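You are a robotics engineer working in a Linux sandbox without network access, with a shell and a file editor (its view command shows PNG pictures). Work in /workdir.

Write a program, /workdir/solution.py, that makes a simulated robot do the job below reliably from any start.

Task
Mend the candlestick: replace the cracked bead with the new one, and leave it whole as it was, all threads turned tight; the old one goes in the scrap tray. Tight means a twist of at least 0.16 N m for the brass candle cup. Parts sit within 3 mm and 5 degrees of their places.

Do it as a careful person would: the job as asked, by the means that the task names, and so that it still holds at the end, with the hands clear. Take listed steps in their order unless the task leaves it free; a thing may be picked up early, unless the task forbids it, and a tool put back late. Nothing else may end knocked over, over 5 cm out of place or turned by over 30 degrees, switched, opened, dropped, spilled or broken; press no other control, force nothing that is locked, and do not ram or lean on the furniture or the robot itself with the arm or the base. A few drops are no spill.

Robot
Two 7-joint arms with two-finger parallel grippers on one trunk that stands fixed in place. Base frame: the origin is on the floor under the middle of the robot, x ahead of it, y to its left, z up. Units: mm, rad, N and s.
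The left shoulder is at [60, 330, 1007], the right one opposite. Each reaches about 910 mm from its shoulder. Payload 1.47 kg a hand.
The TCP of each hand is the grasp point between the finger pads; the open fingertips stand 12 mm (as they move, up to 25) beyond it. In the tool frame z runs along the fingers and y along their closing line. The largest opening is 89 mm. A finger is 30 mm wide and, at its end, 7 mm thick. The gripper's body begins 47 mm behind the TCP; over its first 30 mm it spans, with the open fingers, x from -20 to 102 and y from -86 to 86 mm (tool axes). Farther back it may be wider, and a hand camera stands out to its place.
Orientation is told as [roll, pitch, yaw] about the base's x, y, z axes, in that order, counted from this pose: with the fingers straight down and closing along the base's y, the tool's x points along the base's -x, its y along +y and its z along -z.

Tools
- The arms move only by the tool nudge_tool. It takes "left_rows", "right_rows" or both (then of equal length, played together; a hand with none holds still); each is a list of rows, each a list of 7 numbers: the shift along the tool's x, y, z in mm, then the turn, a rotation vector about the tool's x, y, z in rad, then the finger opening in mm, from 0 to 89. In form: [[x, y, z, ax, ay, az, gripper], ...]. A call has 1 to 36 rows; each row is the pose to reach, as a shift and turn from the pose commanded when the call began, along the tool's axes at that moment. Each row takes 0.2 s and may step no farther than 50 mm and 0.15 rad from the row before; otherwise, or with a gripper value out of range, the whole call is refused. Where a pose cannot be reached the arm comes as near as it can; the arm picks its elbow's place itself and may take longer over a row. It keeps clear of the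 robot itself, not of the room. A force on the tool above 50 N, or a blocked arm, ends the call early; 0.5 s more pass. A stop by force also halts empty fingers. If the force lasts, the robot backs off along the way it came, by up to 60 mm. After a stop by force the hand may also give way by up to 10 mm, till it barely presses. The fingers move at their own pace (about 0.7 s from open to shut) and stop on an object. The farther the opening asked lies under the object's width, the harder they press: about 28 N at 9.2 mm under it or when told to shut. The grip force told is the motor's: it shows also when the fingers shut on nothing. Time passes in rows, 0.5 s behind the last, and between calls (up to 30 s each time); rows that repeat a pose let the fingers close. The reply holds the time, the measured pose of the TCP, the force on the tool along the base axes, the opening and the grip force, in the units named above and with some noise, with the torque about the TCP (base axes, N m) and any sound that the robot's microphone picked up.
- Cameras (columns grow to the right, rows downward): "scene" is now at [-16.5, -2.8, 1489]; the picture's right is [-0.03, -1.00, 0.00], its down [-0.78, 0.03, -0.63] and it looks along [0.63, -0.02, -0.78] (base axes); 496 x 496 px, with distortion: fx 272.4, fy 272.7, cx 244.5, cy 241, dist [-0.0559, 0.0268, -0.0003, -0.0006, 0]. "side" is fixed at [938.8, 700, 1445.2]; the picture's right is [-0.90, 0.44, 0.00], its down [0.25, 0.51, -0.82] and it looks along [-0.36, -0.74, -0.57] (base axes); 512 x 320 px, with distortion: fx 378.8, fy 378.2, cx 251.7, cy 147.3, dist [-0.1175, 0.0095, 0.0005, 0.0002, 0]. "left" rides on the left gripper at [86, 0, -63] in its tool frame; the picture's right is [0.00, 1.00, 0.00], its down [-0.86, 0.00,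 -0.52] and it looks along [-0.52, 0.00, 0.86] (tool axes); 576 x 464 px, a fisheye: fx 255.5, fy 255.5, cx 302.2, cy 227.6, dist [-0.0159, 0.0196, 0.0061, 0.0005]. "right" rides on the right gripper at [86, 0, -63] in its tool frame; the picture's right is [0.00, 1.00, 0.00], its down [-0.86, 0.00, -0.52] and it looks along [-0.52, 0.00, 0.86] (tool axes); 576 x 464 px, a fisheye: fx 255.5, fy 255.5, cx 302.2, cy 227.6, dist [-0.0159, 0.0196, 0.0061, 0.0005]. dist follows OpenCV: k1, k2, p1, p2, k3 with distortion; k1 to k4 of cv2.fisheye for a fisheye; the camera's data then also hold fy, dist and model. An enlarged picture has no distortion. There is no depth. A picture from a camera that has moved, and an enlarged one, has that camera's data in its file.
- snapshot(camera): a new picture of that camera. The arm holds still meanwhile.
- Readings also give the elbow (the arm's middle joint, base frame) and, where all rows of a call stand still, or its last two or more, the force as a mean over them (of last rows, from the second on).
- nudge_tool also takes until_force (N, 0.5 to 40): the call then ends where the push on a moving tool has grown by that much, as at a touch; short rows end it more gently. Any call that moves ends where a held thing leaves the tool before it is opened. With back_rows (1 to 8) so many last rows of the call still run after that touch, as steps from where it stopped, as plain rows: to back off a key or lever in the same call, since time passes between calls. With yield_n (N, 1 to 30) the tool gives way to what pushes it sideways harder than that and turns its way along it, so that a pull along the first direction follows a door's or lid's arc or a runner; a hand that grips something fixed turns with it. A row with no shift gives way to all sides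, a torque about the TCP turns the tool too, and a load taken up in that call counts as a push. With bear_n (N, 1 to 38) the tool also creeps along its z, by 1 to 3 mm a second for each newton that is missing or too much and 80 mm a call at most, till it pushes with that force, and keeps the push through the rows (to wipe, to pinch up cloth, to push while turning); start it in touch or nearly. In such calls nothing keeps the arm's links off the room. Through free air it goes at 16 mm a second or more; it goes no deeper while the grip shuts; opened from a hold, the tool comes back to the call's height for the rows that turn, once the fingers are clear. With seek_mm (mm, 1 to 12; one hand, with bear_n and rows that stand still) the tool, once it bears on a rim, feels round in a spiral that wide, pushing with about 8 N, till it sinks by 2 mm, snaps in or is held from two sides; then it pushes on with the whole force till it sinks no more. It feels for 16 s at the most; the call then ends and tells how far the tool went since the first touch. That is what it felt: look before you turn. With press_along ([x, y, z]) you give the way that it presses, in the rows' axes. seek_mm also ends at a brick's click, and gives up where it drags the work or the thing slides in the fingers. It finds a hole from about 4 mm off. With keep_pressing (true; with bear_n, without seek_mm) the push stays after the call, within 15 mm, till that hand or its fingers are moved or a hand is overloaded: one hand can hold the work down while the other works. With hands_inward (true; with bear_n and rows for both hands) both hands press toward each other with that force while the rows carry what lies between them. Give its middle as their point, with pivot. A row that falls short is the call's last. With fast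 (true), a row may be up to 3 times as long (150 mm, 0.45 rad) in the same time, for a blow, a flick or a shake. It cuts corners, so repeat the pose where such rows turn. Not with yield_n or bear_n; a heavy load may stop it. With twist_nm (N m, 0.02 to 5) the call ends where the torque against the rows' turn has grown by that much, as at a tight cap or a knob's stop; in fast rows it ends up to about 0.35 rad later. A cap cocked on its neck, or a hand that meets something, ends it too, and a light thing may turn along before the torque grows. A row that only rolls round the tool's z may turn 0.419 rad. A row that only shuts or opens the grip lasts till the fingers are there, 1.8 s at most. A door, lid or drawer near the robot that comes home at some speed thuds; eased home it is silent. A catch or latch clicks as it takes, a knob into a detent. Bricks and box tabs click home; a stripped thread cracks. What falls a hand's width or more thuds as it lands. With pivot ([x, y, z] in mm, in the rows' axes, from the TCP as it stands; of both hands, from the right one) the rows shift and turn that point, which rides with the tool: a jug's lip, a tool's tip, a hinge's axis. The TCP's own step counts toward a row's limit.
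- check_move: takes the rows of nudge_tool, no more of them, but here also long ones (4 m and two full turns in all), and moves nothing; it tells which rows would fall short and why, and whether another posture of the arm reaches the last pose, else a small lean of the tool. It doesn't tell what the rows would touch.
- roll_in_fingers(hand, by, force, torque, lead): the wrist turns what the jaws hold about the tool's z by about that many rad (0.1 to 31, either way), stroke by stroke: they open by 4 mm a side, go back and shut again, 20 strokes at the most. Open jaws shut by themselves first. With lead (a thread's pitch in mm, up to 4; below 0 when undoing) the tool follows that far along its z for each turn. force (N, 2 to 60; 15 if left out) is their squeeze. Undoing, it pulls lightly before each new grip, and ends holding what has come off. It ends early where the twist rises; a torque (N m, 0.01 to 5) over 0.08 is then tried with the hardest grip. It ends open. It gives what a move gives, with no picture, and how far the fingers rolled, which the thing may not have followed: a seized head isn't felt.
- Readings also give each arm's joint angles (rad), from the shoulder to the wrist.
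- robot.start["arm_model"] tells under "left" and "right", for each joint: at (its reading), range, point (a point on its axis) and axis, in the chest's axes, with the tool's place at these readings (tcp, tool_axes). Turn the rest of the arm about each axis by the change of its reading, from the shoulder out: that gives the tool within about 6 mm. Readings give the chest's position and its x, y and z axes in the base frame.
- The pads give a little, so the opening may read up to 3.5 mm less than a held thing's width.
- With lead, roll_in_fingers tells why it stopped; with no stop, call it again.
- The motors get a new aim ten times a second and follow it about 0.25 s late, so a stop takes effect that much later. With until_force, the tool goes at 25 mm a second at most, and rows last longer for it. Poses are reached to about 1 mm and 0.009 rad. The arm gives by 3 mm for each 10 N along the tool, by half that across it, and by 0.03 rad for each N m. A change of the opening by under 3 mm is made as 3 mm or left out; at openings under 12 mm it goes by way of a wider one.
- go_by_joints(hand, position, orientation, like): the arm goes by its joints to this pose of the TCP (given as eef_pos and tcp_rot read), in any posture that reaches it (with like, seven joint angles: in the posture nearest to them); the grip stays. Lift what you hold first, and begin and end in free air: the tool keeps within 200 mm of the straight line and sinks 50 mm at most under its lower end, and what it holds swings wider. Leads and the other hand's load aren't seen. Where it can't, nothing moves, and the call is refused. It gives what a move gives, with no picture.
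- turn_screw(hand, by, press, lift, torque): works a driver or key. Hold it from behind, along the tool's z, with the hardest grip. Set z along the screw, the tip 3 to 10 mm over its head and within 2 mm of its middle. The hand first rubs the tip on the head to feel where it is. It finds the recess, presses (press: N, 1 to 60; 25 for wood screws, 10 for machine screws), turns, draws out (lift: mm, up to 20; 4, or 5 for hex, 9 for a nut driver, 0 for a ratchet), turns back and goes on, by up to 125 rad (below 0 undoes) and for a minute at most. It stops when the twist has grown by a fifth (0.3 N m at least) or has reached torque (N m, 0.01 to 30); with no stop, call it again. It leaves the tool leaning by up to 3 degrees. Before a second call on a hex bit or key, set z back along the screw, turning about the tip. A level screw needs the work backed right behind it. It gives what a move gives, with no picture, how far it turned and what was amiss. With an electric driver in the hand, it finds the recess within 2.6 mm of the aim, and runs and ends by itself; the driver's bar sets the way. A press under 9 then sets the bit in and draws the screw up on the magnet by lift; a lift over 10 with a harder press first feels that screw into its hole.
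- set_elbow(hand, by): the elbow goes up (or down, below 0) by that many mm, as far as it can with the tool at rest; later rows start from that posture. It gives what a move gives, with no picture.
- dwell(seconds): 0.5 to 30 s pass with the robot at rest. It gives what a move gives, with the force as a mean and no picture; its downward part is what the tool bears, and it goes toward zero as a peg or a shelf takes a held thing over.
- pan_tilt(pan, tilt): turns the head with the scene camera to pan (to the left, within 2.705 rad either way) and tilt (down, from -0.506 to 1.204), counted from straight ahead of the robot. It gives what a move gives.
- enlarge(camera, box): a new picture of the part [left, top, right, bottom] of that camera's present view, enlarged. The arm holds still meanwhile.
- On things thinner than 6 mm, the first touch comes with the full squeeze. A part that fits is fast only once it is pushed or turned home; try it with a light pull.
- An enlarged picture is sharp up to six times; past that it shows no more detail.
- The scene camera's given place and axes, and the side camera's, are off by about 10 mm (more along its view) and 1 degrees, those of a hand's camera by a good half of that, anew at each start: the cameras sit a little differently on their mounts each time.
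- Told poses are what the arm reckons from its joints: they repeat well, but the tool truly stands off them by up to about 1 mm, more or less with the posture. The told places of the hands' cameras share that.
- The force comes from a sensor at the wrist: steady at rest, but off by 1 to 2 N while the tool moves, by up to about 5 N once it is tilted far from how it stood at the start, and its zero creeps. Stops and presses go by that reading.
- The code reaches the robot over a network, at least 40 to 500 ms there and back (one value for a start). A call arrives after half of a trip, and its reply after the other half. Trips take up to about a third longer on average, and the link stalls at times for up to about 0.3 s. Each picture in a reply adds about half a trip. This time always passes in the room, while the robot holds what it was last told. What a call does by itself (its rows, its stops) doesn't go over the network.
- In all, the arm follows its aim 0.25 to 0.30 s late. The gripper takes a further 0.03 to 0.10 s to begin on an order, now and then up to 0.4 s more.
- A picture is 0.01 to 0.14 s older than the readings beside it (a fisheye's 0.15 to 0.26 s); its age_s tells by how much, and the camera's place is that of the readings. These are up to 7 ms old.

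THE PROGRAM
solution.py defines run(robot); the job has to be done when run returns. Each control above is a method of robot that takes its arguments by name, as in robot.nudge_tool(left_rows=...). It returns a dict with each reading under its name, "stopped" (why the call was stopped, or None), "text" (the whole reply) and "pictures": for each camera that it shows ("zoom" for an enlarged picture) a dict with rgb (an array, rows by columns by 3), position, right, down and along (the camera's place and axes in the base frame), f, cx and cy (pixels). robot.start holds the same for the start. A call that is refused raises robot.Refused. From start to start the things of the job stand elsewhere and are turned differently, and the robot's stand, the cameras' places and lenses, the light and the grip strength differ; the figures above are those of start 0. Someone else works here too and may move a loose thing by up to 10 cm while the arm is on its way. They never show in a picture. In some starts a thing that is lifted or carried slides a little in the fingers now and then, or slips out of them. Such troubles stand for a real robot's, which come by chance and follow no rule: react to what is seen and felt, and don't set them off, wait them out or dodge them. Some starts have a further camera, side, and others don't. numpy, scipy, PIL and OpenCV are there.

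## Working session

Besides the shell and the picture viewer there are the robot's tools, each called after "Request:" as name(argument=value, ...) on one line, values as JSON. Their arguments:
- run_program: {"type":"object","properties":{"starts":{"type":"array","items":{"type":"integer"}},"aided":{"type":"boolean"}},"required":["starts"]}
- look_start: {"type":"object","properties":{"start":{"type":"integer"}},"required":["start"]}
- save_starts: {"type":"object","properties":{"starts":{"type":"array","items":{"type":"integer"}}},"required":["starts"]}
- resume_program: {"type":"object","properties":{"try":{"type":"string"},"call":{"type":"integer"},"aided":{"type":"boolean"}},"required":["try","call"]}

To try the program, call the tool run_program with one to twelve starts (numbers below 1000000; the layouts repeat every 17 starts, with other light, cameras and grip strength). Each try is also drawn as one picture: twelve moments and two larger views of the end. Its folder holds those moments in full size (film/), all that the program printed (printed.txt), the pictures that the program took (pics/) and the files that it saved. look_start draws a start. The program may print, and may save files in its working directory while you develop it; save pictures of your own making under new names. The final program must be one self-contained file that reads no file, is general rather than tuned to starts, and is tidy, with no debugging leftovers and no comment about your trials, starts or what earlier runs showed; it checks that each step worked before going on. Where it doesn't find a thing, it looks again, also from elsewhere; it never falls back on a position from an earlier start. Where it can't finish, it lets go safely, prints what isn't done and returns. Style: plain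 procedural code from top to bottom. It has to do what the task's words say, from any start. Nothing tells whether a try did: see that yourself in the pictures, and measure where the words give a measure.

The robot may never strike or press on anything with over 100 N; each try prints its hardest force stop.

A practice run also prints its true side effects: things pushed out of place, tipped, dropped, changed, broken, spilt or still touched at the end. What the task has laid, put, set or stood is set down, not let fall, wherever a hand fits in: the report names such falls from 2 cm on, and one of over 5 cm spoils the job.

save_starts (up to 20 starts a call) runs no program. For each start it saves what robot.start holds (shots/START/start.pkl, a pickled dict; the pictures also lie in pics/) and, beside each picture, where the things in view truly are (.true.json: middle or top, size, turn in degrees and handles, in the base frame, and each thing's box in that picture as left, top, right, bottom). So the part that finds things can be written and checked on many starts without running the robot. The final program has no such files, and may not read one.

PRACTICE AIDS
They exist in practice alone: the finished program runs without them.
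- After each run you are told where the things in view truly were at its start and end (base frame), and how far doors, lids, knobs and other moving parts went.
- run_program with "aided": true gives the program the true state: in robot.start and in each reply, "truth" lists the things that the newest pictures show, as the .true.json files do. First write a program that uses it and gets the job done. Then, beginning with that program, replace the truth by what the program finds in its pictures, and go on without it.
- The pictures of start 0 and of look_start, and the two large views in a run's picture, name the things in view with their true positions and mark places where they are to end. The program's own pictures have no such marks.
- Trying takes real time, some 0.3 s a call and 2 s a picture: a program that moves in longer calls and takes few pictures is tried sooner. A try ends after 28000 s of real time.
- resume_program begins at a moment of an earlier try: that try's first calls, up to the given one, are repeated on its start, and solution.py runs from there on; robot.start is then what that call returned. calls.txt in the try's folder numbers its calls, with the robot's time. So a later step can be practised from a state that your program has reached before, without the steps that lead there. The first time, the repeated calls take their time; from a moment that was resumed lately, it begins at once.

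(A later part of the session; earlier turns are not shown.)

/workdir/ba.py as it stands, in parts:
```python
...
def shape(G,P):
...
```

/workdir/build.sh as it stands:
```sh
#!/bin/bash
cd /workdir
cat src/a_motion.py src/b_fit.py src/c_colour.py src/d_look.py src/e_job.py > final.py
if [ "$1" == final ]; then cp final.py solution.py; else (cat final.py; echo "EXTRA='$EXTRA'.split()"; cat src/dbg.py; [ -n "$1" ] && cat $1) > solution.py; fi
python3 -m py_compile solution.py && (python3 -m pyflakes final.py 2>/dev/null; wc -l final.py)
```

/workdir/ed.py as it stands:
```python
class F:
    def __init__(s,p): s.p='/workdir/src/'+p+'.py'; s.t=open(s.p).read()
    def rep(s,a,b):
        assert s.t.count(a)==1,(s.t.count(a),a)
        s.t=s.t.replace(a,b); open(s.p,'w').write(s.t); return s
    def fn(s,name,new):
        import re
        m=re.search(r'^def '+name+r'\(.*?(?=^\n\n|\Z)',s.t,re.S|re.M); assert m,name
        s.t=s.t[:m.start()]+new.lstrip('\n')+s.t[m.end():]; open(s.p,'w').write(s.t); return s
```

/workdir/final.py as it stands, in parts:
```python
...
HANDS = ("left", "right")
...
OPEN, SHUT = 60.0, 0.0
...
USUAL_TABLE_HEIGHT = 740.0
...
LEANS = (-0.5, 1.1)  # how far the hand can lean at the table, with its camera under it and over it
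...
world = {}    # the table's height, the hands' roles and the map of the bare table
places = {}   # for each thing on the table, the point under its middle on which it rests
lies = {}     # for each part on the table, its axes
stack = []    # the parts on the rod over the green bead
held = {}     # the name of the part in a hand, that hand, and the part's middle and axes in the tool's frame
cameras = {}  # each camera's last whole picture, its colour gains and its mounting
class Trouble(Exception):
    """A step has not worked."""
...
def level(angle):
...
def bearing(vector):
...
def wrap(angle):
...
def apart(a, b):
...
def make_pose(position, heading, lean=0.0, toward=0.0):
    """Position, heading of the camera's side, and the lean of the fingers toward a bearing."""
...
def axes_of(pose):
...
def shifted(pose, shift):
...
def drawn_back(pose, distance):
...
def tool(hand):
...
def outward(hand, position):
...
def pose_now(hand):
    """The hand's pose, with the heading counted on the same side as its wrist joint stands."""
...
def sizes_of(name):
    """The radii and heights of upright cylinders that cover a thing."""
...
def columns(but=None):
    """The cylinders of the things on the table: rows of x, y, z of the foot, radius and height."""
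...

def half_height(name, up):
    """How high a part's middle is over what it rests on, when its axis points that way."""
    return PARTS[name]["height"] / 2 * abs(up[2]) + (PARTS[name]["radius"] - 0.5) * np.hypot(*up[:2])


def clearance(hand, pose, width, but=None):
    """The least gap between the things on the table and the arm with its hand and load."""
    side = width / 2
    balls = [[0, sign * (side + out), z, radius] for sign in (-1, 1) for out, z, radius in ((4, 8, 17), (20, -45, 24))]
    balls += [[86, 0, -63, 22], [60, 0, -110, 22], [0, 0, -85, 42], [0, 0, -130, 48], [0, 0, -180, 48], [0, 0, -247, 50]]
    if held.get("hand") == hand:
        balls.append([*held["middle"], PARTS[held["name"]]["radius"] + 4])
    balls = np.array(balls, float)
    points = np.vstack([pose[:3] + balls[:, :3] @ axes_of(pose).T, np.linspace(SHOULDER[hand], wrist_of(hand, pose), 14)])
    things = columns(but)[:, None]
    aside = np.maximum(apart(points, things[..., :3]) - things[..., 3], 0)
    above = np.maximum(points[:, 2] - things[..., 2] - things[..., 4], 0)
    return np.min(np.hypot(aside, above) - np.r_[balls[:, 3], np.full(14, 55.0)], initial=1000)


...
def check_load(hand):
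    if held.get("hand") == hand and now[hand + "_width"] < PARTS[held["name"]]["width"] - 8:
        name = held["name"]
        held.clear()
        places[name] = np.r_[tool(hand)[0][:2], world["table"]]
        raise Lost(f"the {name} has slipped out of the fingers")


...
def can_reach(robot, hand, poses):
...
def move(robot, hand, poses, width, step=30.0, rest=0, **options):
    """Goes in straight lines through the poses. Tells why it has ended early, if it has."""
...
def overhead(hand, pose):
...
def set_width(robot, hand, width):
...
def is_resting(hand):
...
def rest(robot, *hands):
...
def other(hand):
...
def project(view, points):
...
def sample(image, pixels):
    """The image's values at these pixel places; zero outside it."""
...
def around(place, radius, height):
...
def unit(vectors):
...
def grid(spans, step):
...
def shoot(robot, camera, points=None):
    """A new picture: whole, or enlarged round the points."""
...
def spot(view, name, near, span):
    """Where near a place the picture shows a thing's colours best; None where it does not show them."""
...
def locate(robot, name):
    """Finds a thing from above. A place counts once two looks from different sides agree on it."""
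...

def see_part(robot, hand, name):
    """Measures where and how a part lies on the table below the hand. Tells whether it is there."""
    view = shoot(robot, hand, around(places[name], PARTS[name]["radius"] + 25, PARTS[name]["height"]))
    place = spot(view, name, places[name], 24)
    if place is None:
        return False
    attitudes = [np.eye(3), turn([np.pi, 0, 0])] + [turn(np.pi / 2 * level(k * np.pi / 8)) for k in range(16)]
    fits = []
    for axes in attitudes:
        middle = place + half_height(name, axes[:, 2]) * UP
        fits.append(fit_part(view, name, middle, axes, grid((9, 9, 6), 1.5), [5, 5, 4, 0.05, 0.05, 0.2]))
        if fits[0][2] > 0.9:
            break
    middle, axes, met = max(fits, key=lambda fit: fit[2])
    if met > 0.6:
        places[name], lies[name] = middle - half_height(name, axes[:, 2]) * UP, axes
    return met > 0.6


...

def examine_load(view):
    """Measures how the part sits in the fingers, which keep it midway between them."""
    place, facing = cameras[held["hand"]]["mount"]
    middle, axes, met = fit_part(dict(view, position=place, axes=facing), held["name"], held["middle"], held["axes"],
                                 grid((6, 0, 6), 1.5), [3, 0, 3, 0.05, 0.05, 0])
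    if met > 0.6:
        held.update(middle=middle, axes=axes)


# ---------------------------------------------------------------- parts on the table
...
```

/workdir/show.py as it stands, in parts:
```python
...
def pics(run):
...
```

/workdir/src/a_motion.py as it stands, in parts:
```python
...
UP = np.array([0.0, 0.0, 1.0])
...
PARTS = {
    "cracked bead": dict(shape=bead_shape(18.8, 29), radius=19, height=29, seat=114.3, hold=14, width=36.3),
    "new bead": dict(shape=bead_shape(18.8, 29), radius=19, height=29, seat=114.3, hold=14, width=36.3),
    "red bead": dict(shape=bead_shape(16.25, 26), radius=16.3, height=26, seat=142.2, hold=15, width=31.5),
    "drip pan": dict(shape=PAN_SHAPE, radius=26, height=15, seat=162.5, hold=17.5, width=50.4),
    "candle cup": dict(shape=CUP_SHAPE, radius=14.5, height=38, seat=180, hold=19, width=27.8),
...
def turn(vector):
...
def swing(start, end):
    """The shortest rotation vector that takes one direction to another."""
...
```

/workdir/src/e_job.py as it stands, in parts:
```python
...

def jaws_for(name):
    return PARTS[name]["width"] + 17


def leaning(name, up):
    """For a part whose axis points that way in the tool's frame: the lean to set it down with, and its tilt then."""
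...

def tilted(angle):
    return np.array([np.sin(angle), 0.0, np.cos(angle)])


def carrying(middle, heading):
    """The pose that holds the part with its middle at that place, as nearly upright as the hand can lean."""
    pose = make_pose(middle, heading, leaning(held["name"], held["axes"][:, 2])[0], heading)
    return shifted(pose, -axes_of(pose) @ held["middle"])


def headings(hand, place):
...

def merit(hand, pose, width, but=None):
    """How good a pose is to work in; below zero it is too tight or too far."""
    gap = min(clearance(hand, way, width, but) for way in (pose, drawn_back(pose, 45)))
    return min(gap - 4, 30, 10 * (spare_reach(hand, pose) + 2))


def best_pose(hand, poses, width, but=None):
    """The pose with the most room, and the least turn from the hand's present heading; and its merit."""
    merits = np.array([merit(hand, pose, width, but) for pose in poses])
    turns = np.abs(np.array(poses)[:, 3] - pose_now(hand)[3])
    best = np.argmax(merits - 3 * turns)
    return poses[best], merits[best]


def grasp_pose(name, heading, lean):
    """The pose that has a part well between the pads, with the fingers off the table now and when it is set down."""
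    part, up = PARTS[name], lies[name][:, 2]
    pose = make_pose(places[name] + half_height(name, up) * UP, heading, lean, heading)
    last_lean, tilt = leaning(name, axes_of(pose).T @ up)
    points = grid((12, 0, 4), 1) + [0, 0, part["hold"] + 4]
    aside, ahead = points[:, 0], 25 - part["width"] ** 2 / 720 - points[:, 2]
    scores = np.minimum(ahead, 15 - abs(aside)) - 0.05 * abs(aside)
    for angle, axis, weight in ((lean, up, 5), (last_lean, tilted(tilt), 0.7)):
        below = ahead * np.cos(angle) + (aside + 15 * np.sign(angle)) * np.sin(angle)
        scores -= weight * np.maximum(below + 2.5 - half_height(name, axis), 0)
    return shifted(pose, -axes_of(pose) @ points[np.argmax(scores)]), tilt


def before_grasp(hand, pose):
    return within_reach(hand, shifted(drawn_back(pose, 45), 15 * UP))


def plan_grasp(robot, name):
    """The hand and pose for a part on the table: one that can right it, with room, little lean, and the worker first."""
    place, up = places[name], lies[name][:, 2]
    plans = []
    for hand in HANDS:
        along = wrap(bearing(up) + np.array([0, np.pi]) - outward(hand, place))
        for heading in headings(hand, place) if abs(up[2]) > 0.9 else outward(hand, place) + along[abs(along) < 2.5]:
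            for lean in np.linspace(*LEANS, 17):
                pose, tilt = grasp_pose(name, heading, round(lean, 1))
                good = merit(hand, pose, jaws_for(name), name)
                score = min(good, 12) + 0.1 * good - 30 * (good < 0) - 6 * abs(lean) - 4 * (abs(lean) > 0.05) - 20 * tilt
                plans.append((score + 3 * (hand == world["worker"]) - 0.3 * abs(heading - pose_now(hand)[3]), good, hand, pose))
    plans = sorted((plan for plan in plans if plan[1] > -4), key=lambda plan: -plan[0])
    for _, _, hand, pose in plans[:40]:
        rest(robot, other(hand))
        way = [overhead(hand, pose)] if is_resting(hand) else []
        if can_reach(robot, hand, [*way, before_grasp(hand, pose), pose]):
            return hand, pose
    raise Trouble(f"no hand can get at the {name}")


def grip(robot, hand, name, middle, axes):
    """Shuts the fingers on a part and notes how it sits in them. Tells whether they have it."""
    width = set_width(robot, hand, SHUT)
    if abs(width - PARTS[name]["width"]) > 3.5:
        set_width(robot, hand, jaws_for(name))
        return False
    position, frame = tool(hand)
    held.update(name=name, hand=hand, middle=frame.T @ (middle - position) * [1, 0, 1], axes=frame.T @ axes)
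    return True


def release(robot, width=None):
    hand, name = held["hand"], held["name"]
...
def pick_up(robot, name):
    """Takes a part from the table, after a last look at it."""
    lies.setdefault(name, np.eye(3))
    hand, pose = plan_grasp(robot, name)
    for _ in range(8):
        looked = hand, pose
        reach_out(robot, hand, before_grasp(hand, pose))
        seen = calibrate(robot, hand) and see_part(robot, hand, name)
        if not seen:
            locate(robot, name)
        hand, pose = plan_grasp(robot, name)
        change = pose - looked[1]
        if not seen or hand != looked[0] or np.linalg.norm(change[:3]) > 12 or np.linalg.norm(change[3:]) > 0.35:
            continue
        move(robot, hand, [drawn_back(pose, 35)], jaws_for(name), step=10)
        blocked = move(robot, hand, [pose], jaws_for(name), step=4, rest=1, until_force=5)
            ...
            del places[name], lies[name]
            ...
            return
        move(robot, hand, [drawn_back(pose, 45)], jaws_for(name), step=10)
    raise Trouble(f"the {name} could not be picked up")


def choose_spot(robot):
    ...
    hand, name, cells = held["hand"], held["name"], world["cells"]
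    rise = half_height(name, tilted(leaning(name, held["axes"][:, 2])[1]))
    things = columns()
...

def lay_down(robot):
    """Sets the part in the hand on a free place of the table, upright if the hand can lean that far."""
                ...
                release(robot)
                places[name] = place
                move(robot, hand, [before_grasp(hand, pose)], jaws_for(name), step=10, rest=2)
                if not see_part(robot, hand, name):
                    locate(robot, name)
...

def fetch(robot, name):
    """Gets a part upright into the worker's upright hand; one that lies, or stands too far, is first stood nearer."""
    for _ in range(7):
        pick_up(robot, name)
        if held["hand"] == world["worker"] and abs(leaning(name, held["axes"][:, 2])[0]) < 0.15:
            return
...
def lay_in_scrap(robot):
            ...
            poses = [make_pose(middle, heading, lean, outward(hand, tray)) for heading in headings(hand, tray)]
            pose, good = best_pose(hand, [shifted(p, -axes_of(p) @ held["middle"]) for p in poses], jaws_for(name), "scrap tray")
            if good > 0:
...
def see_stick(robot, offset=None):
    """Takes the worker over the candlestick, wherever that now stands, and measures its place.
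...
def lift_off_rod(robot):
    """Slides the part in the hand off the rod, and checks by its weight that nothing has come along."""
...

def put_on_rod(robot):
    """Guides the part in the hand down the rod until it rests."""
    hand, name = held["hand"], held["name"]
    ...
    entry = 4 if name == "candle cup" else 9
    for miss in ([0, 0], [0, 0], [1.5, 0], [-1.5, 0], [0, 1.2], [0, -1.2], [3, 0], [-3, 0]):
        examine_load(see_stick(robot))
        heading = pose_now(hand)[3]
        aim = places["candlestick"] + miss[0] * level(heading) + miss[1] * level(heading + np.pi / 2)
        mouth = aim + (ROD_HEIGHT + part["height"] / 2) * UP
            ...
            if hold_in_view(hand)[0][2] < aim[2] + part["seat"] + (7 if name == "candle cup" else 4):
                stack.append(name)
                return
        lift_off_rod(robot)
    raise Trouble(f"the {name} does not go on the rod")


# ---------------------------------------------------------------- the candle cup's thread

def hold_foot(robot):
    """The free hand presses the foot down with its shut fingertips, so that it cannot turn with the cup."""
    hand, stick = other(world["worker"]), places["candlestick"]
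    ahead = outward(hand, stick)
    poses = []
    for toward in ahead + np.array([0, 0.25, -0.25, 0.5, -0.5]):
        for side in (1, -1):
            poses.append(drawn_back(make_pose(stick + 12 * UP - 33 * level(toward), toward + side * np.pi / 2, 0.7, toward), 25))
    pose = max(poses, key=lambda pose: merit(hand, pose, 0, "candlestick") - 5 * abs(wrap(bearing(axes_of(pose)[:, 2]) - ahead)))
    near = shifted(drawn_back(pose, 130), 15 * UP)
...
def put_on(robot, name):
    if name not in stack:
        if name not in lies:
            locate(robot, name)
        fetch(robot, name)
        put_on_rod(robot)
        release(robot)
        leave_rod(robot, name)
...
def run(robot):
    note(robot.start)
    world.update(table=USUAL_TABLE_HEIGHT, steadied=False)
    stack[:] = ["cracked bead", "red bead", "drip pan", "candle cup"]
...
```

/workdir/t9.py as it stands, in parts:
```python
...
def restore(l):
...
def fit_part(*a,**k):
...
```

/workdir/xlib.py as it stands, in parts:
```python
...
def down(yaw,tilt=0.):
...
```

View /workdir/v/a.png

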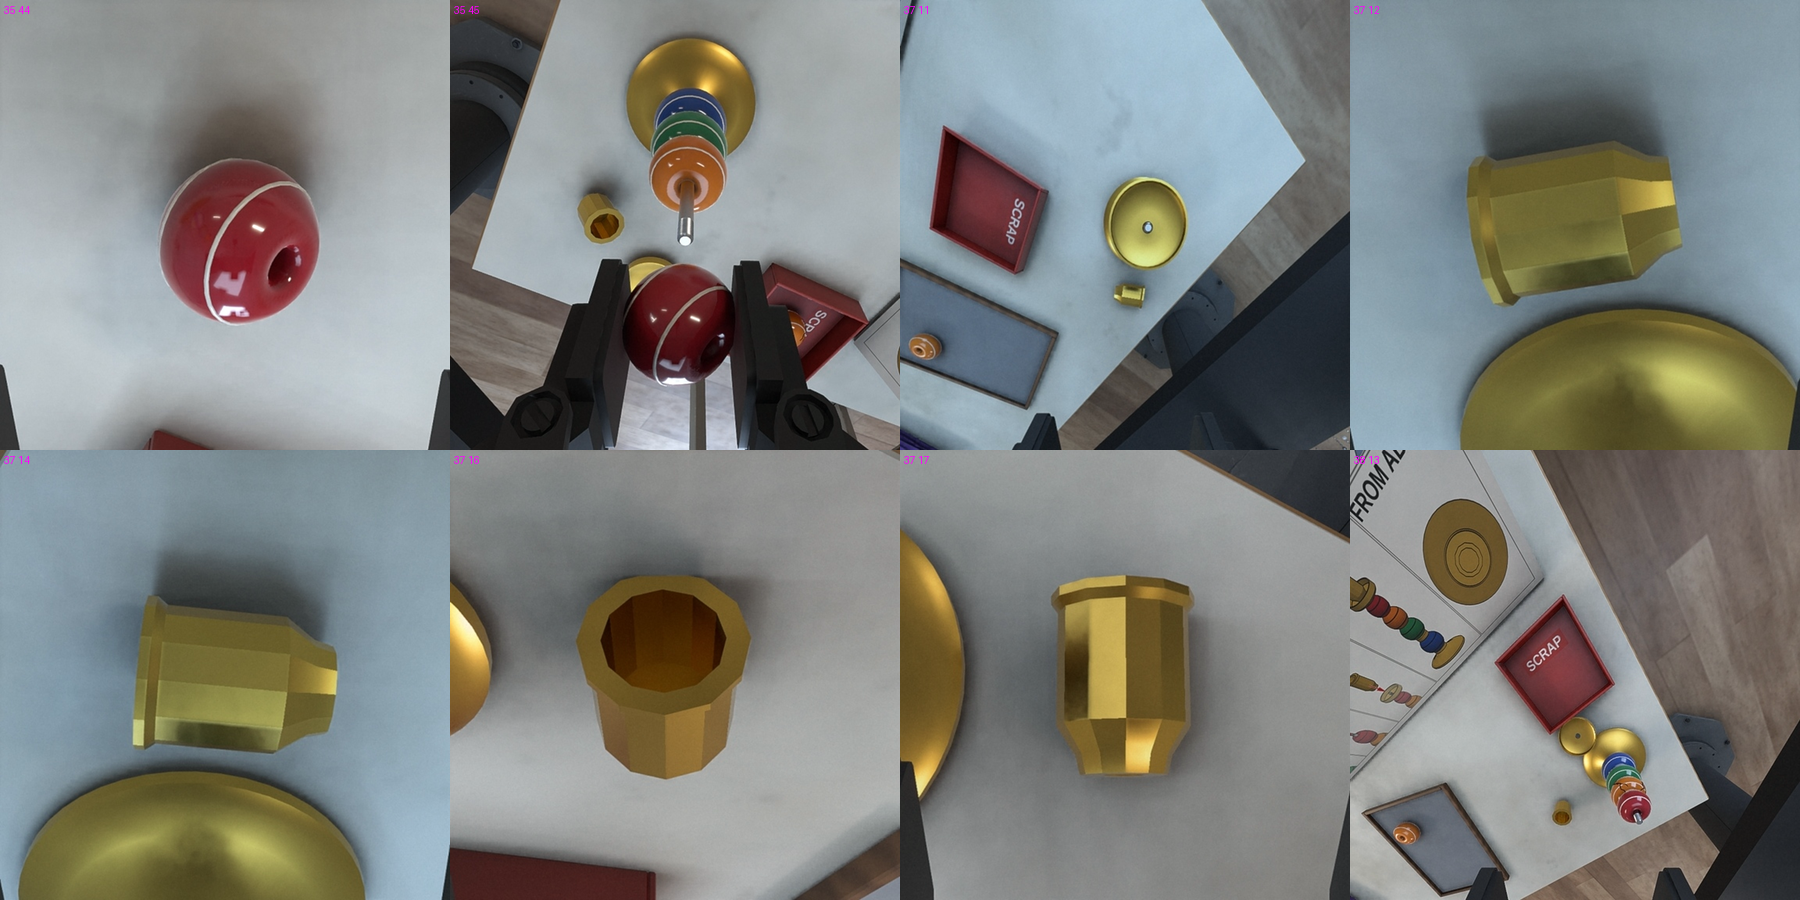

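```bash
cd /workdir && export OMP_NUM_THREADS=1 && cat > t13.py <<'EOF'
import sys
sys.argv=[sys.argv[0],""]
exec(open('t9.py').read())
L=pics('028_start37'); ims=[]
S=[([(8.4,-19),(8.4,-15.5),(13.9,-8.8),(13.9,15)],"solid"),([(15.2,17),(15.2,19)],"solid"),([(10.87,19)],"rim")]
PARTS['candle cup']['shape']=S
for i in (14,17):
    l=L[i]; v=l['view']; restore(l)
    ax=turn(swing(UP,unit(np.array([-.86,-.5,0]))))
    m,ax,met=fit_part(v,'candle cup',np.array([335.,-85,754]),ax,grid((9,9,6),1.5),[5,5,4,.05,.05,.2]); print(m,ax[:,2],met)
    # resample in the plane through the axis, square to the line of sight
    a=ax[:,2]; b=unit(np.cross(a,m-v['position'])); k=20
    U,V=np.meshgrid(np.arange(-22*k,22*k)/k,np.arange(-18*k,18*k)/k)
    im=sample(v['rgb'],project(v,m+U[...,None]*a+V[...,None]*b)).copy()
    for h in range(-20,21,5): cv2.line(im,((h+22)*k,0),((h+22)*k,36*k),(255,0,255),1)
    for r in (-15,-10,-5,0,5,10,15): cv2.line(im,(0,(r+18)*k),(44*k,(r+18)*k),(255,0,255),1)
    ims.append(im)
cv2.imwrite('v/a.png',np.hstack(ims)[...,::-1])
EOF
python3 t13.py
```

```text
[334.43 -84.3  754.7 ] [-0.87 -0.49  0.04] 0.9296875
[336.88 -85.42 749.91] [-0.86 -0.51 -0.04] 0.7745098039215687
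```

View /workdir/v/a.png

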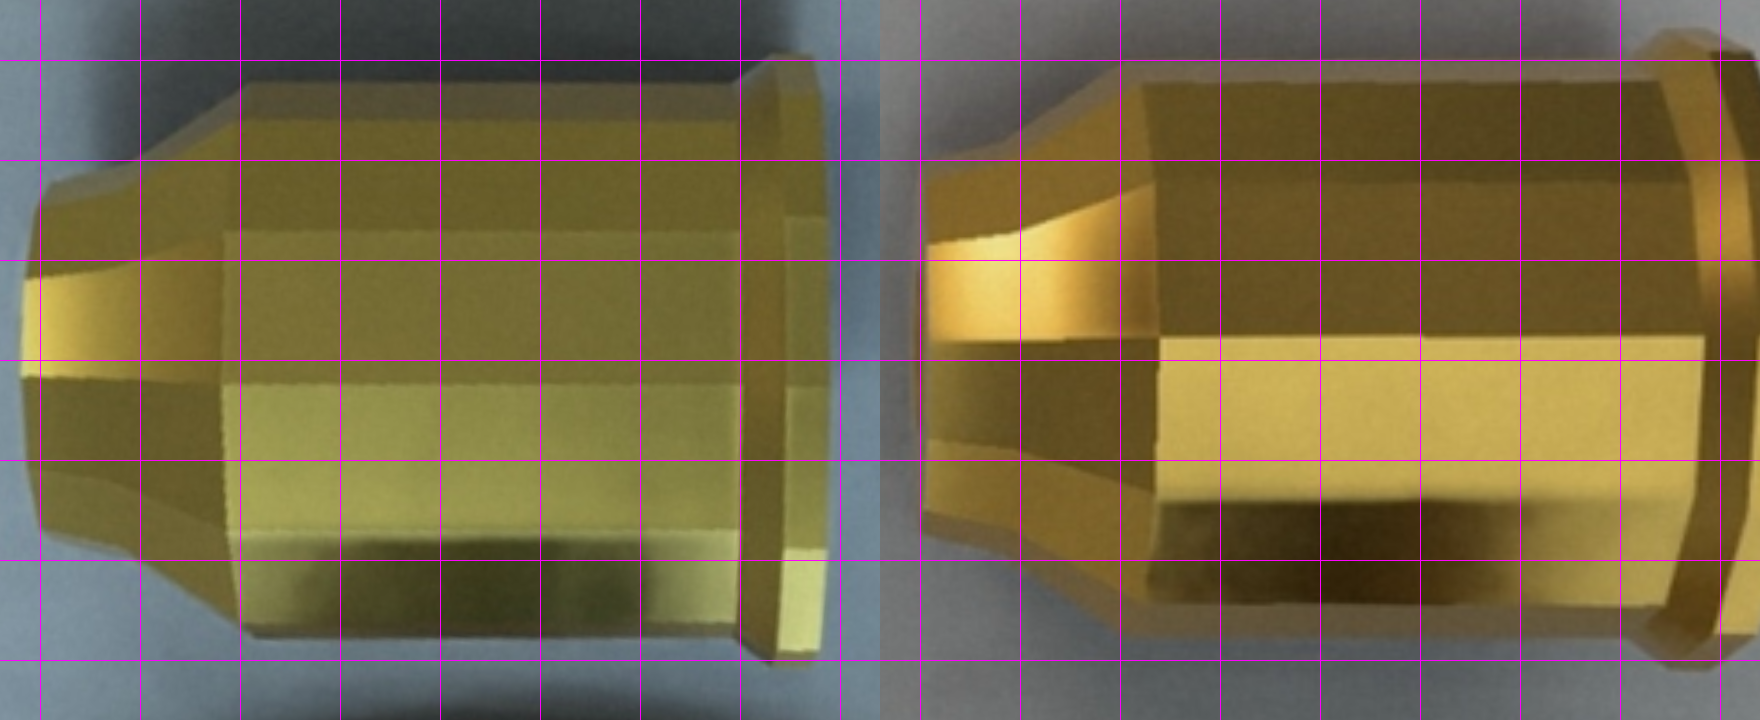

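```bash
cd /workdir && export OMP_NUM_THREADS=1 && cp final.py final_a.py && cat > p1.py <<'EOF'
from ed import F
F('a_motion').rep('''CUP_SHAPE = [([(7.5, -19), (7.5, -12)], "solid"), ([(13.9, -8.8), (13.9, 15)], "solid"), ([(15.2, 19)], "solid"),
             ([(10.87, 19)], "rim")]''','''CUP_SHAPE = [([(8.4, -19), (13.9, -8.8), (13.9, 15)], "solid"), ([(15.2, 19)], "solid"), ([(10.87, 19)], "rim")]''')
F('d_look').fn('see_part','''def attitudes(name):
    """The ways in which a part can come to rest, upright first."""
    tilts = {"candle cup": (0, np.pi / 2, np.pi), "drip pan": (0, 0.3)}.get(name, np.linspace(0, np.pi / 2, 6))
    return [turn(tilt * level(angle)) for tilt in tilts
            for angle in np.linspace(0, 2 * np.pi, max(1, int(20 * np.sin(tilt))), endpoint=False)]


def see_part(robot, hand, name):
    """Measures where and how a part lies on the table below the hand. Tells whether it is there."""
    view = shoot(robot, hand, around(places[name], PARTS[name]["radius"] + 25, PARTS[name]["height"]))
    place = spot(view, name, places[name], 24)
    if place is None:
        return False
    fits = []
    for axes in [lies.get(name, np.eye(3)), *attitudes(name)]:
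        middle = place + half_height(name, axes[:, 2]) * UP
        fits.append(fit_part(view, name, middle, axes, grid((9, 9, 6), 1.5), [5, 5, 4, 0.1, 0.1, 0.2]))
        if fits[-1][2] > 0.9:
            break
    middle, axes, met = max(fits, key=lambda fit: fit[2])
    if met > 0.6:
        places[name], lies[name] = middle - half_height(name, axes[:, 2]) * UP, axes
    return met > 0.6
''')
EOF
python3 p1.py; ./build.sh; cat > t14.py <<'EOF'
import sys,time
from show import *
src=open(sys.argv[1]).read()
for a in sys.argv[2].split(';;'):
    if a: o,n=a.split('=>'); assert o in src,o; src=src.replace(o,n)
exec(src)
np.set_printoptions(suppress=True,linewidth=200,precision=2)
import copy
def restore(l):
    S=copy.deepcopy(l['state'])
    for k in('now','world','places','held','cameras','lies'): globals()[k].clear(); globals()[k].update(S.get(k,{}))
    stack[:]=S['stack']
_fp=fit_part; METS=[]
def fit_part(*a,**k):
    r=_fp(*a,**k); METS.append(r[2]); return r
want=sys.argv[3]
for run in sys.argv[4:]:
    run,_,idx=run.partition(':')
    for l in pics(run):
        v=l['view']; restore(l)
        if 'see_part' in l['tag'] and (not idx or l['i'] in eval(idx+',')):
            n=min((n for n in places if n in PARTS),key=lambda n:np.linalg.norm(project(v,places[n])-np.array(v['rgb'].shape[1::-1])/2))
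            if want not in n: continue
            METS.clear(); lies.pop(n,None); shoot=lambda *a:v; t=time.time(); ok=see_part(None,'',n)
            print(run[-8:],l['i'],n[:4],ok,places[n],lies.get(n,np.eye(3))[:,2],np.sort(METS)[::-1][:4],len(METS),'%.0fs'%(time.time()-t),flush=True)
EOF
(python3 t14.py final.py "" "" 028_start35:44,54 028_start37 > o1.txt & python3 t14.py final.py "" cup 026_start2 026_start5 026_start6 026_start7 028_start35 028_start36 > o2.txt; wait); cat o1.txt o2.txt
```

```text
1335 final.py
_start35 44 red  True [631.1   -9.84 734.99] [ 0.66 -0.19  0.72] [0.97 0.8  0.72 0.66] 11 2s
_start35 54 red  True [622.38  -2.75 736.02] [ 0.66 -0.21  0.72] [0.99 0.78 0.73 0.72] 11 2s
_start37 12 cand True [334.78 -84.7  739.82] [-0.86 -0.51  0.01] [0.79 0.54 0.35 0.34] 23 4s
_start37 14 cand True [335.28 -84.54 739.52] [-0.85 -0.52 -0.01] [0.87 0.57 0.44 0.44] 23 4s
_start37 16 cand True [337.52 -84.62 740.42] [-0.86 -0.51  0.  ] [0.96 0.65 0.64 0.42] 19 3s
_start37 17 cand True [337.26 -84.94 732.39] [-0.85 -0.52  0.05] [0.74 0.52 0.5  0.43] 23 4s
6_start2 9 cand True [362.88 -62.74 739.59] [-0.01 -0.    1.  ] [0.99] 1 0s
6_start2 36 cand True [362.6  -62.98 740.25] [-0. -0.  1.] [0.99] 1 0s
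6_start5 10 cand True [560.96  34.77 739.76] [0. 0. 1.] [1.] 1 0s
6_start5 34 cand False [560.98  34.79 739.81] [0. 0. 1.] [] 0 0s
6_start5 37 cand True [484.8   96.69 739.64] [-0. -0.  1.] [0.99] 1 0s
6_start6 11 cand True [402.86 -63.93 739.3 ] [-0. -0.  1.] [0.99] 1 0s
6_start6 40 cand True [402.52 -63.79 739.24] [-0. -0.  1.] [0.97] 1 0s
6_start7 9 cand True [511.32 -88.5  739.49] [-0.  0.  1.] [0.99] 1 0s
6_start7 34 cand True [511.31 -88.37 739.78] [-0.  0.  1.] [0.97] 1 0s
_start35 11 cand True [540.03 -14.62 740.94] [ 0.08 -1.   -0.01] [0.92 0.32 0.32] 3 1s
_start35 13 cand True [470.19  33.84 742.38] [ 0.93 -0.35  0.06] [0.67 0.58 0.56 0.53] 23 4s
_start36 12 cand True [396.42 -80.09 741.35] [ 0.31 -0.95 -0.02] [0.97 0.37 0.37 0.37] 4 1s
_start36 13 cand True [395.19 -79.7  739.73] [ 0.31 -0.95 -0.  ] [0.88 0.65 0.55 0.41] 23 3s
_start36 15 cand True [356.64 -27.93 739.16] [0. 0. 1.] [0.97] 1 0s
_start36 36 cand True [356.34 -27.31 739.91] [0. 0. 1.] [0.99] 1 0s
```

```bash
cd /workdir && export OMP_NUM_THREADS=1 && cat > p1.py <<'EOF'
from ed import F
A=F('a_motion')
A.fn('columns','''def columns(but=()):
    """The cylinders of the things on the table: rows of x, y, z of the foot, radius and height."""
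    rows = [[*places[name], *size] for name in places if name not in but for size in sizes_of(name)]
    return np.array(rows).reshape(-1, 5)
''')
A.fn('half_height','''def half_height(name, up):
    """How high a part's middle is over what it rests on, when its axis points that way."""
    outermost = max(r * np.hypot(*up[:2]) - h * up[2] for profile, _ in PARTS[name]["shape"] for r, h in profile)
    return max(outermost - 0.5, PARTS[name]["height"] / 2 * abs(up[2]))
''')
A.rep('def clearance(hand, pose, width, but=None):','def clearance(hand, pose, width, but=()):')
A.rep('''    side = width / 2
    balls = [[0, sign * (side + out), z, radius] for sign in (-1, 1) for out, z, radius in ((4, 8, 17), (20, -45, 24))]
    balls += [[86, 0, -63, 22], [60, 0, -110, 22], [0, 0, -85, 42], [0, 0, -130, 48], [0, 0, -180, 48], [0, 0, -247, 50]]
''','''    balls = [[x, side * (width / 2 + y), z, radius] for side in (-1, 1) for x, y, z, radius in FINGER_BALLS] + BODY_BALLS
''')
A.rep('''USUAL_TABLE_HEIGHT''','''FINGER_BALLS = [[-8, 3.5, 14, 9], [8, 3.5, 14, 9], [0, 7, -5, 16], [0, 20, -45, 24]]
BODY_BALLS = [[86, 0, -63, 22], [60, 0, -110, 22], [0, 0, -85, 42], [0, 0, -130, 48], [0, 0, -180, 48], [0, 0, -247, 50]]
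USUAL_TABLE_HEIGHT''')
A.rep('''now[hand + "_width"] < PARTS[held["name"]]["width"] - 8:''','''now[hand + "_width"] < held["width"] - 8:''')
A.rep('''held = {}     # the name of the part in a hand, that hand, and the part's middle and axes in the tool's frame''',
 '''held = {}     # the part in a hand: name, hand, the grip's width and lean, and its middle and axes in the tool's frame''')
D=F('d_look')
D.rep('''    if met > 0.6:
        places[name], lies[name] = middle - half_height(name, axes[:, 2]) * UP, axes
''','''    if met > 0.6:
        place, sight = middle - half_height(name, axes[:, 2]) * UP, middle - view["position"]
        places[name], lies[name] = place + sight * min(0, (world["table"] - 1 - place[2]) / sight[2]), axes
''')
D.fn('examine_load','''def examine_load(view):
    """Measures how the part sits in the fingers, which keep it midway between them. Tells whether it could."""
    place, facing = cameras[held["hand"]]["mount"]
    middle, axes, met = fit_part(dict(view, position=place, axes=facing), held["name"], held["middle"], held["axes"],
                                 grid((6, 0, 6), 1.5), [3, 0, 3, 0.05, 0.05, 0])
    if met > 0.68:
        held.update(middle=middle, axes=axes)
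    return met > 0.68
''')
E=F('e_job')
E.fn('jaws_for','''def jaws_for(name):
    return max(PARTS[name]["width"] + 17, PARTS[name]["height"] + 12)
''')
E.fn('leaning','''def leaning(name, up, taken):
    """The lean to set a part down with: one that stands it upright, else that with which it was taken.

    Up is the part's axis in the tool's frame. Returns the lean and the part's axis then.
    """
    upright = np.arctan2(up[0], -up[2])
    if "bead" in name:
        upright = (upright + 1) % np.pi - 1
    lean = np.clip(upright, *LEANS)
    if np.hypot(upright - lean, up[1]) > 0.25:
        lean = taken
    return lean, axes_of(make_pose(np.zeros(3), 0, lean)) @ up
''')
s=open('src/e_job.py').read(); i=s.index('def tilted('); j=s.index('def carrying('); open('src/e_job.py','w').write(s[:i]+'''def load_leaning():
    return leaning(held["name"], held["axes"][:, 2], held["lean"])


def load_is_upright():
    up = held["axes"][:, 2]
    return abs(up[0]) < 0.2 and abs(up[1]) < 0.1 and (up[2] < 0 or "bead" in held["name"])


'''+s[j:])
E=F('e_job')
E.rep('''leaning(held["name"], held["axes"][:, 2])[0], heading)''','''load_leaning()[0], heading)''')
E.rep('def merit(hand, pose, width, but=None):','def merit(hand, pose, width, but=()):')
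E.rep('def best_pose(hand, poses, width, but=None):','def best_pose(hand, poses, width, but=()):')
E.rep('''jaws_for(name), "scrap tray")''','''jaws_for(name), ["scrap tray"])''')
E.rep('''merit(hand, pose, 0, "candlestick")''','''merit(hand, pose, 0, ["candlestick"])''')
E.fn('grasp_pose','''def grasp_pose(name, heading, lean):
    """The pose that has a part well between the pads, with the fingers off the table now and when it is set down.

    Also returns how far from upright the part will be then.
    """
    part, up = PARTS[name], lies[name][:, 2]
    pose = make_pose(places[name] + half_height(name, up) * UP, heading, lean, heading)
    last_lean, last_up = leaning(name, axes_of(pose).T @ up, lean)
    points = grid((12, 0, 4), 1) + [0, 0, part["hold"] + 4]
    aside, ahead = points[:, 0], 25 - part["width"] ** 2 / 720 - points[:, 2]
    scores = np.minimum(ahead, 15 - abs(aside)) - 0.05 * abs(aside)
    for angle, axis, weight in ((lean, up, 5), (last_lean, last_up, 0.7)):
        below = ahead * np.cos(angle) + (aside + 15 * np.sign(angle)) * np.sin(angle)
        scores -= weight * np.maximum(below + 2.5 - half_height(name, axis), 0)
    tilt = np.arctan2(np.hypot(*last_up[:2]), abs(last_up[2]) if "bead" in name else last_up[2])
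    return shifted(pose, -axes_of(pose) @ points[np.argmax(scores)]), tilt
''')
E.fn('plan_grasp','''def grasp_headings(hand, name):
    """Any heading will do for an upright part; one that lies is taken across its axis, or end to end."""
    place, up = places[name], lies[name][:, 2]
    if abs(up[2]) > 0.97 or name == "drip pan":
        return headings(hand, place)
    turns = np.arange(16) / 8 if "bead" in name else np.arange(4) / 2
    offsets = wrap(bearing(up) + np.pi * turns - outward(hand, place))
    return outward(hand, place) + offsets[abs(offsets) < 2.5]


def plan_grasp(robot, name, failed):
    """The hand and pose for a part on the table: one that can right it, with room, little lean, and the worker first.

    It keeps away from the headings that have failed.
    """
    plans = []
    for hand in HANDS:
        for heading in grasp_headings(hand, name):
            cost = 0.3 * abs(heading - pose_now(hand)[3]) + sum(25 * np.cos(heading - each) ** 8 for each in failed)
            for lean in np.linspace(*LEANS, 17).round(1):
                pose, tilt = grasp_pose(name, heading, lean)
                good = merit(hand, pose, jaws_for(name), [name])
                score = min(good, 12) + 0.1 * good - 30 * (good < 0) - 6 * abs(lean) - 4 * (lean != 0)
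                plans.append((score - 20 * tilt - 15 * (tilt > 0.25) + 3 * (hand == world["worker"]) - cost, hand, pose))
    low_things = [*PARTS, "scrap tray"]
    for _, hand, pose in sorted(plans, key=lambda plan: -plan[0])[:200]:
        if merit(hand, pose, jaws_for(name), low_things) > -4:
            rest(robot, other(hand))
            way = [overhead(hand, pose)] if is_resting(hand) else []
            if can_reach(robot, hand, [*way, before_grasp(hand, pose), pose]):
                return hand, pose
    raise Trouble(f"no hand can get at the {name}")
''')
E.fn('grip','''def grip(robot, hand, name, middle, axes):
    """Shuts the fingers on a part and notes how it sits in them. Tells whether they have it."""
    width = set_width(robot, hand, SHUT)
    position, frame = tool(hand)
    sizes = [PARTS[name]["width"], PARTS[name]["height" if abs(frame[:, 1] @ axes[:, 2]) > 0.35 else "width"]]
    if not min(sizes) - 3.5 < width < max(sizes) + 3.5:
        set_width(robot, hand, jaws_for(name))
        return False
    held.update(name=name, hand=hand, width=width, lean=-np.arcsin(frame[2, 0]) * -1,
                middle=frame.T @ (middle - position) * [1, 0, 1], axes=frame.T @ axes)
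    return True
'''.replace('-np.arcsin(frame[2, 0]) * -1','np.arcsin(frame[2, 0])'))
E.rep('''    hand, pose = plan_grasp(robot, name)
    for _ in range(8):''','''    failed = []
    hand, pose = plan_grasp(robot, name, failed)
    for _ in range(10):''')
E.rep('''            locate(robot, name)
        hand, pose = plan_grasp(robot, name)
''','''            failed += [pose[3]] * (apart(locate(robot, name), pose[:3]) < 20)
        hand, pose = plan_grasp(robot, name, failed)
''')
E.rep('''        move(robot, hand, [drawn_back(pose, 45)], jaws_for(name), step=10)
    raise Trouble(f"the {name} could not be picked up")''','''        failed.append(pose[3])
        move(robot, hand, [drawn_back(pose, 45)], jaws_for(name), step=10)
    raise Trouble(f"the {name} could not be picked up")''')
E.rep('''half_height(name, tilted(leaning(name, held["axes"][:, 2])[1]))''','''half_height(name, load_leaning()[1])''')
E.rep('''and abs(leaning(name, held["axes"][:, 2])[0]) < 0.15:''','''and load_is_upright():''')
D=F('d_look')
D.rep('''                places[name] = place
                return
''','''                places[name] = place
                return place
''')
E=F('e_job')
E.rep('''    """Guides the part in the hand down the rod until it rests."""''','''    """Guides the part in the hand down the rod until it rests. Tells whether it has gone on."""''')
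E.rep('''    for miss in ([0, 0], [0, 0], [1.5, 0], [-1.5, 0], [0, 1.2], [0, -1.2], [3, 0], [-3, 0]):
        examine_load(see_stick(robot))
''','''    for miss in ([0, 0], [0, 0], [1.5, 0], [-1.5, 0], [0, 1.2], [0, -1.2], [3, 0], [-3, 0]):
        if not examine_load(see_stick(robot)) and any(miss) and not insist:
            break
''')
E.rep('def put_on_rod(robot):','def put_on_rod(robot, insist):')
E.rep('''                stack.append(name)
                return
        lift_off_rod(robot)
    raise Trouble(f"the {name} does not go on the rod")
''','''                stack.append(name)
                return True
        lift_off_rod(robot)
    return False


def bring_to_rod(robot, name):
    """Gets a part from the table onto the rod; one that will not go on is set down and taken anew."""
    if name not in lies:
        locate(robot, name)
    for attempt in range(3):
        fetch(robot, name)
        if put_on_rod(robot, attempt > 0):
            return
        lay_down(robot)
    raise Trouble(f"the {name} does not go on the rod")
''')
E.rep('''        if name not in lies:
            locate(robot, name)
        fetch(robot, name)
        put_on_rod(robot)
        release(robot)''','''        bring_to_rod(robot, name)
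        release(robot)''')
E.rep('''        fetch(robot, name)
        put_on_rod(robot)
    hold_foot''','''        bring_to_rod(robot, name)
    hold_foot''')
EOF
python3 p1.py; ./build.sh drops.py; python3 - <<'EOF'
exec(open('/workdir/final.py').read())
p=make_pose(np.zeros(3),0.7,0.4,0.7); print(np.arcsin(axes_of(p)[2,0]))
for n in PARTS: print(n,[round(half_height(n,np.array([np.sin(a),0,np.cos(a)])),1) for a in (0,.3,.8,1.57,3.14)])
EOF
```

```text
1379 final.py
0.39999999999999997
cracked bead [np.float64(14.5), np.float64(16.6), np.float64(17.8), np.float64(18.3), np.float64(14.5)]
new bead [np.float64(14.5), np.float64(16.6), np.float64(17.8), np.float64(18.3), np.float64(14.5)]
red bead [np.float64(13.0), np.float64(14.5), np.float64(15.3), np.float64(15.7), np.float64(13.0)]
drip pan [np.float64(7.5), np.float64(7.7), np.float64(18.5), np.float64(25.6), np.float64(7.5)]
candle cup [np.float64(19.0), np.float64(20.1), np.float64(18.8), np.float64(14.7), np.float64(19.0)]
```

```bash
cd /workdir && cat > p1.py <<'EOF'
from ed import F
F('e_job').rep('''            failed += [pose[3]] * (apart(locate(robot, name), pose[:3]) < 20)
''','''            locate(robot, name)
            if apart(places[name], pose[:3]) < 25:
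                failed.append(pose[3])
''')
F('d_look').rep('''                places[name] = place
                return place
''','''                places[name] = place
                return
''')
EOF
python3 p1.py; ./build.sh drops.py
```

```text
1381 final.py
```

Request:
run_program(starts=[35,37,38,39], aided=true)

```text
start 35: the program ran to its end; ended at 411 s after 181 calls; force stops 0; side effects: cs red on the floor; picture: runs/029_start35/film.png
truly, at the start (base frame, mm): candlestick foot middle [562.0, 90.0, 825.0], turned -134.0 degrees; blue glass bead middle [562.0, 90.0, 783.0], turned -134.0 degrees; brass spacer middle [562.0, 90.0, 804.0], turned -134.0 degrees; green glass bead middle [562.0, 90.0, 824.0], turned -134.0 degrees; new bead middle [838.0, 183.0, 759.0], turned -130.0 degrees; red glass bead middle [562.0, 90.0, 882.0], turned -134.0 degrees; brass drip pan middle [562.0, 90.0, 902.0], turned -134.0 degrees; brass candle cup middle [562.0, 90.0, 920.0], turned -134.0 degrees; cracked bead middle [562.0, 90.0, 854.0], turned -134.0 degrees; scrap tray top [590.0, -138.0, 744.0], turned -135.0 degrees; scrap tray middle [590.0, -138.0, 754.0], turned -135.0 degrees
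truly, at the end (base frame, mm): candlestick foot middle [562.0, 91.0, 825.0], turned -133.0 degrees; blue glass bead middle [562.0, 91.0, 783.0], turned -133.0 degrees; brass spacer middle [562.0, 91.0, 804.0], turned -133.0 degrees; green glass bead middle [562.0, 91.0, 824.0], turned -133.0 degrees; new bead middle [838.0, 183.0, 759.0], turned -130.0 degrees; red glass bead middle [11.0, 441.0, 13.0], turned 12.0 degrees; brass drip pan middle [502.0, -14.0, 748.0], turned -125.0 degrees; brass candle cup middle [638.0, 13.0, 759.0], turned -45.0 degrees; cracked bead middle [562.0, 91.0, 854.0], turned -133.0 degrees; scrap tray top [590.0, -138.0, 744.0], turned -135.0 degrees
drop candle cup
Looking again: the candle cup has slipped out of the fingers.
drop red bead
Looking again: the red bead has slipped out of the fingers.
Stopped: the red bead is not to be found. Not done: set aside the red bead; scrap the cracked bead; put on the new bead; put on the red bead; put on the drip pan; screw on the candle cup

start 37: the program ran to its end; ended at 621 s after 293 calls; force stops 0; side effects: cs red on the floor; picture: runs/029_start37/film.png
truly, at the start (base frame, mm): candlestick foot middle [376.0, -156.0, 825.0], turned -48.0 degrees; blue glass bead middle [376.0, -156.0, 783.0], turned -48.0 degrees; green glass bead middle [376.0, -156.0, 824.0], turned -48.0 degrees; new bead middle [520.0, 165.0, 759.0], turned -78.0 degrees; red glass bead middle [376.0, -156.0, 882.0], turned -48.0 degrees; brass drip pan middle [375.0, -156.0, 902.0], turned -48.0 degrees; brass candle cup middle [376.0, -156.0, 920.0], turned -48.0 degrees; cracked bead middle [376.0, -156.0, 854.0], turned -48.0 degrees; scrap tray top [520.0, -55.0, 744.0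], turned 100.0 degrees; repair tray middle [471.0, 129.0, 746.0], turned -78.0 degrees; scrap tray middle [520.0, -55.0, 754.0], turned 100.0 degrees
truly, at the end (base frame, mm): candlestick foot middle [376.0, -156.0, 825.0], turned -48.0 degrees; blue glass bead middle [376.0, -156.0, 783.0], turned -48.0 degrees; green glass bead middle [376.0, -156.0, 824.0], turned -48.0 degrees; new bead middle [375.0, -156.0, 854.0], turned -79.0 degrees; red glass bead middle [537.0, -470.0, 13.0], turned -125.0 degrees; brass drip pan middle [431.0, -267.0, 748.0], turned -100.0 degrees; brass candle cup middle [385.0, -48.0, 759.0], turned -103.0 degrees; cracked bead middle [523.0, -62.0, 758.0], turned -53.0 degrees; scrap tray top [520.0, -55.0, 744.0], turned 100.0 degrees; folded purple t-shirt middle [495.0, 472.0, 771.0], turned -89.0 degrees; folded purple t-shirt middle [486.0, 475.0, 750.0], turned -91.0 degrees
drop candle cup
Looking again: the candle cup has slipped out of the fingers.
drop drip pan
Looking again: the drip pan has slipped out of the fingers.
drop red bead
Looking again: the red bead has slipped out of the fingers.
Stopped: the red bead is not to be found. Not done: put on the red bead; put on the drip pan; screw on the candle cup

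start 38: the program ran to its end; ended at 332 s after 153 calls; force stops 0; side effects: none; picture: runs/029_start38/film.png
truly, at the start (base frame, mm): candlestick foot middle [459.0, -217.0, 825.0], turned -166.0 degrees; blue glass bead middle [459.0, -217.0, 783.0], turned -166.0 degrees; green glass bead middle [459.0, -217.0, 824.0], turned -166.0 degrees; new bead middle [781.0, -43.0, 759.0], turned -153.0 degrees; red glass bead middle [459.0, -217.0, 882.0], turned -166.0 degrees; brass drip pan middle [459.0, -217.0, 902.0], turned -166.0 degrees; brass candle cup middle [459.0, -217.0, 920.0], turned -166.0 degrees; cracked bead middle [459.0, -217.0, 854.0], turned -166.0 degrees; scrap tray top [555.0, -315.0, 744.0], turned -135.0 degrees
truly, at the end (base frame, mm): 
drop drip pan
Looking again: the drip pan has slipped out of the fingers.
Stopped: the drip pan could not be picked up. Not done: set aside the drip pan; set aside the red bead; scrap the cracked bead; put on the new bead; put on the red bead; put on the drip pan; screw on the candle cup

start 39: the program ran to its end; ended at 1248 s after 618 calls; force stops 0; side effects: cs pan on the floor; picture: runs/029_start39/film.png
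truly, at the start (base frame, mm): candlestick foot middle [572.0, 146.0, 825.0], turned -131.0 degrees; blue glass bead middle [572.0, 146.0, 783.0], turned -131.0 degrees; brass spacer middle [572.0, 146.0, 804.0], turned -131.0 degrees; green glass bead middle [572.0, 146.0, 824.0], turned -131.0 degrees; new bead middle [851.0, 162.0, 759.0], turned -143.0 degrees; red glass bead middle [572.0, 146.0, 882.0], turned -131.0 degrees; brass drip pan middle [572.0, 146.0, 902.0], turned -131.0 degrees; brass candle cup middle [572.0, 146.0, 920.0], turned -131.0 degrees; cracked bead middle [572.0, 146.0, 854.0], turned -131.0 degrees; scrap tray top [702.0, 32.0, 744.0], turned -174.0 degrees
truly, at the end (base frame, mm): candlestick foot middle [571.0, 147.0, 825.0], turned -131.0 degrees; blue glass bead middle [572.0, 146.0, 783.0], turned -130.0 degrees; brass spacer middle [572.0, 146.0, 804.0], turned -130.0 degrees; green glass bead middle [572.0, 146.0, 824.0], turned -130.0 degrees; new bead middle [572.0, 147.0, 854.0], turned 41.0 degrees; red glass bead middle [571.0, 146.0, 882.0], turned 19.0 degrees; brass drip pan middle [-721.0, 164.0, 8.0], turned 51.0 degrees; brass candle cup middle [487.0, 76.0, 759.0], turned -51.0 degrees; cracked bead middle [721.0, 23.0, 758.0], turned 95.0 degrees; scrap tray top [710.0, 25.0, 744.0], turned -173.0 degrees
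drop candle cup
Looking again: the candle cup has slipped out of the fingers.
drop drip pan
Looking again: the drip pan has slipped out of the fingers.
drop red bead
Looking again: the red bead has slipped out of the fingers.
drop cracked bead
Looking again: the cracked bead has slipped out of the fingers.
drop new bead
Looking again: the new bead has slipped out of the fingers.
drop red bead
Looking again: the red bead has slipped out of the fingers.
drop drip pan
Looking again: the drip pan has slipped out of the fingers.
Stopped: no hand can get at the drip pan. Not done: put on the drip pan; screw on the candle cup
```

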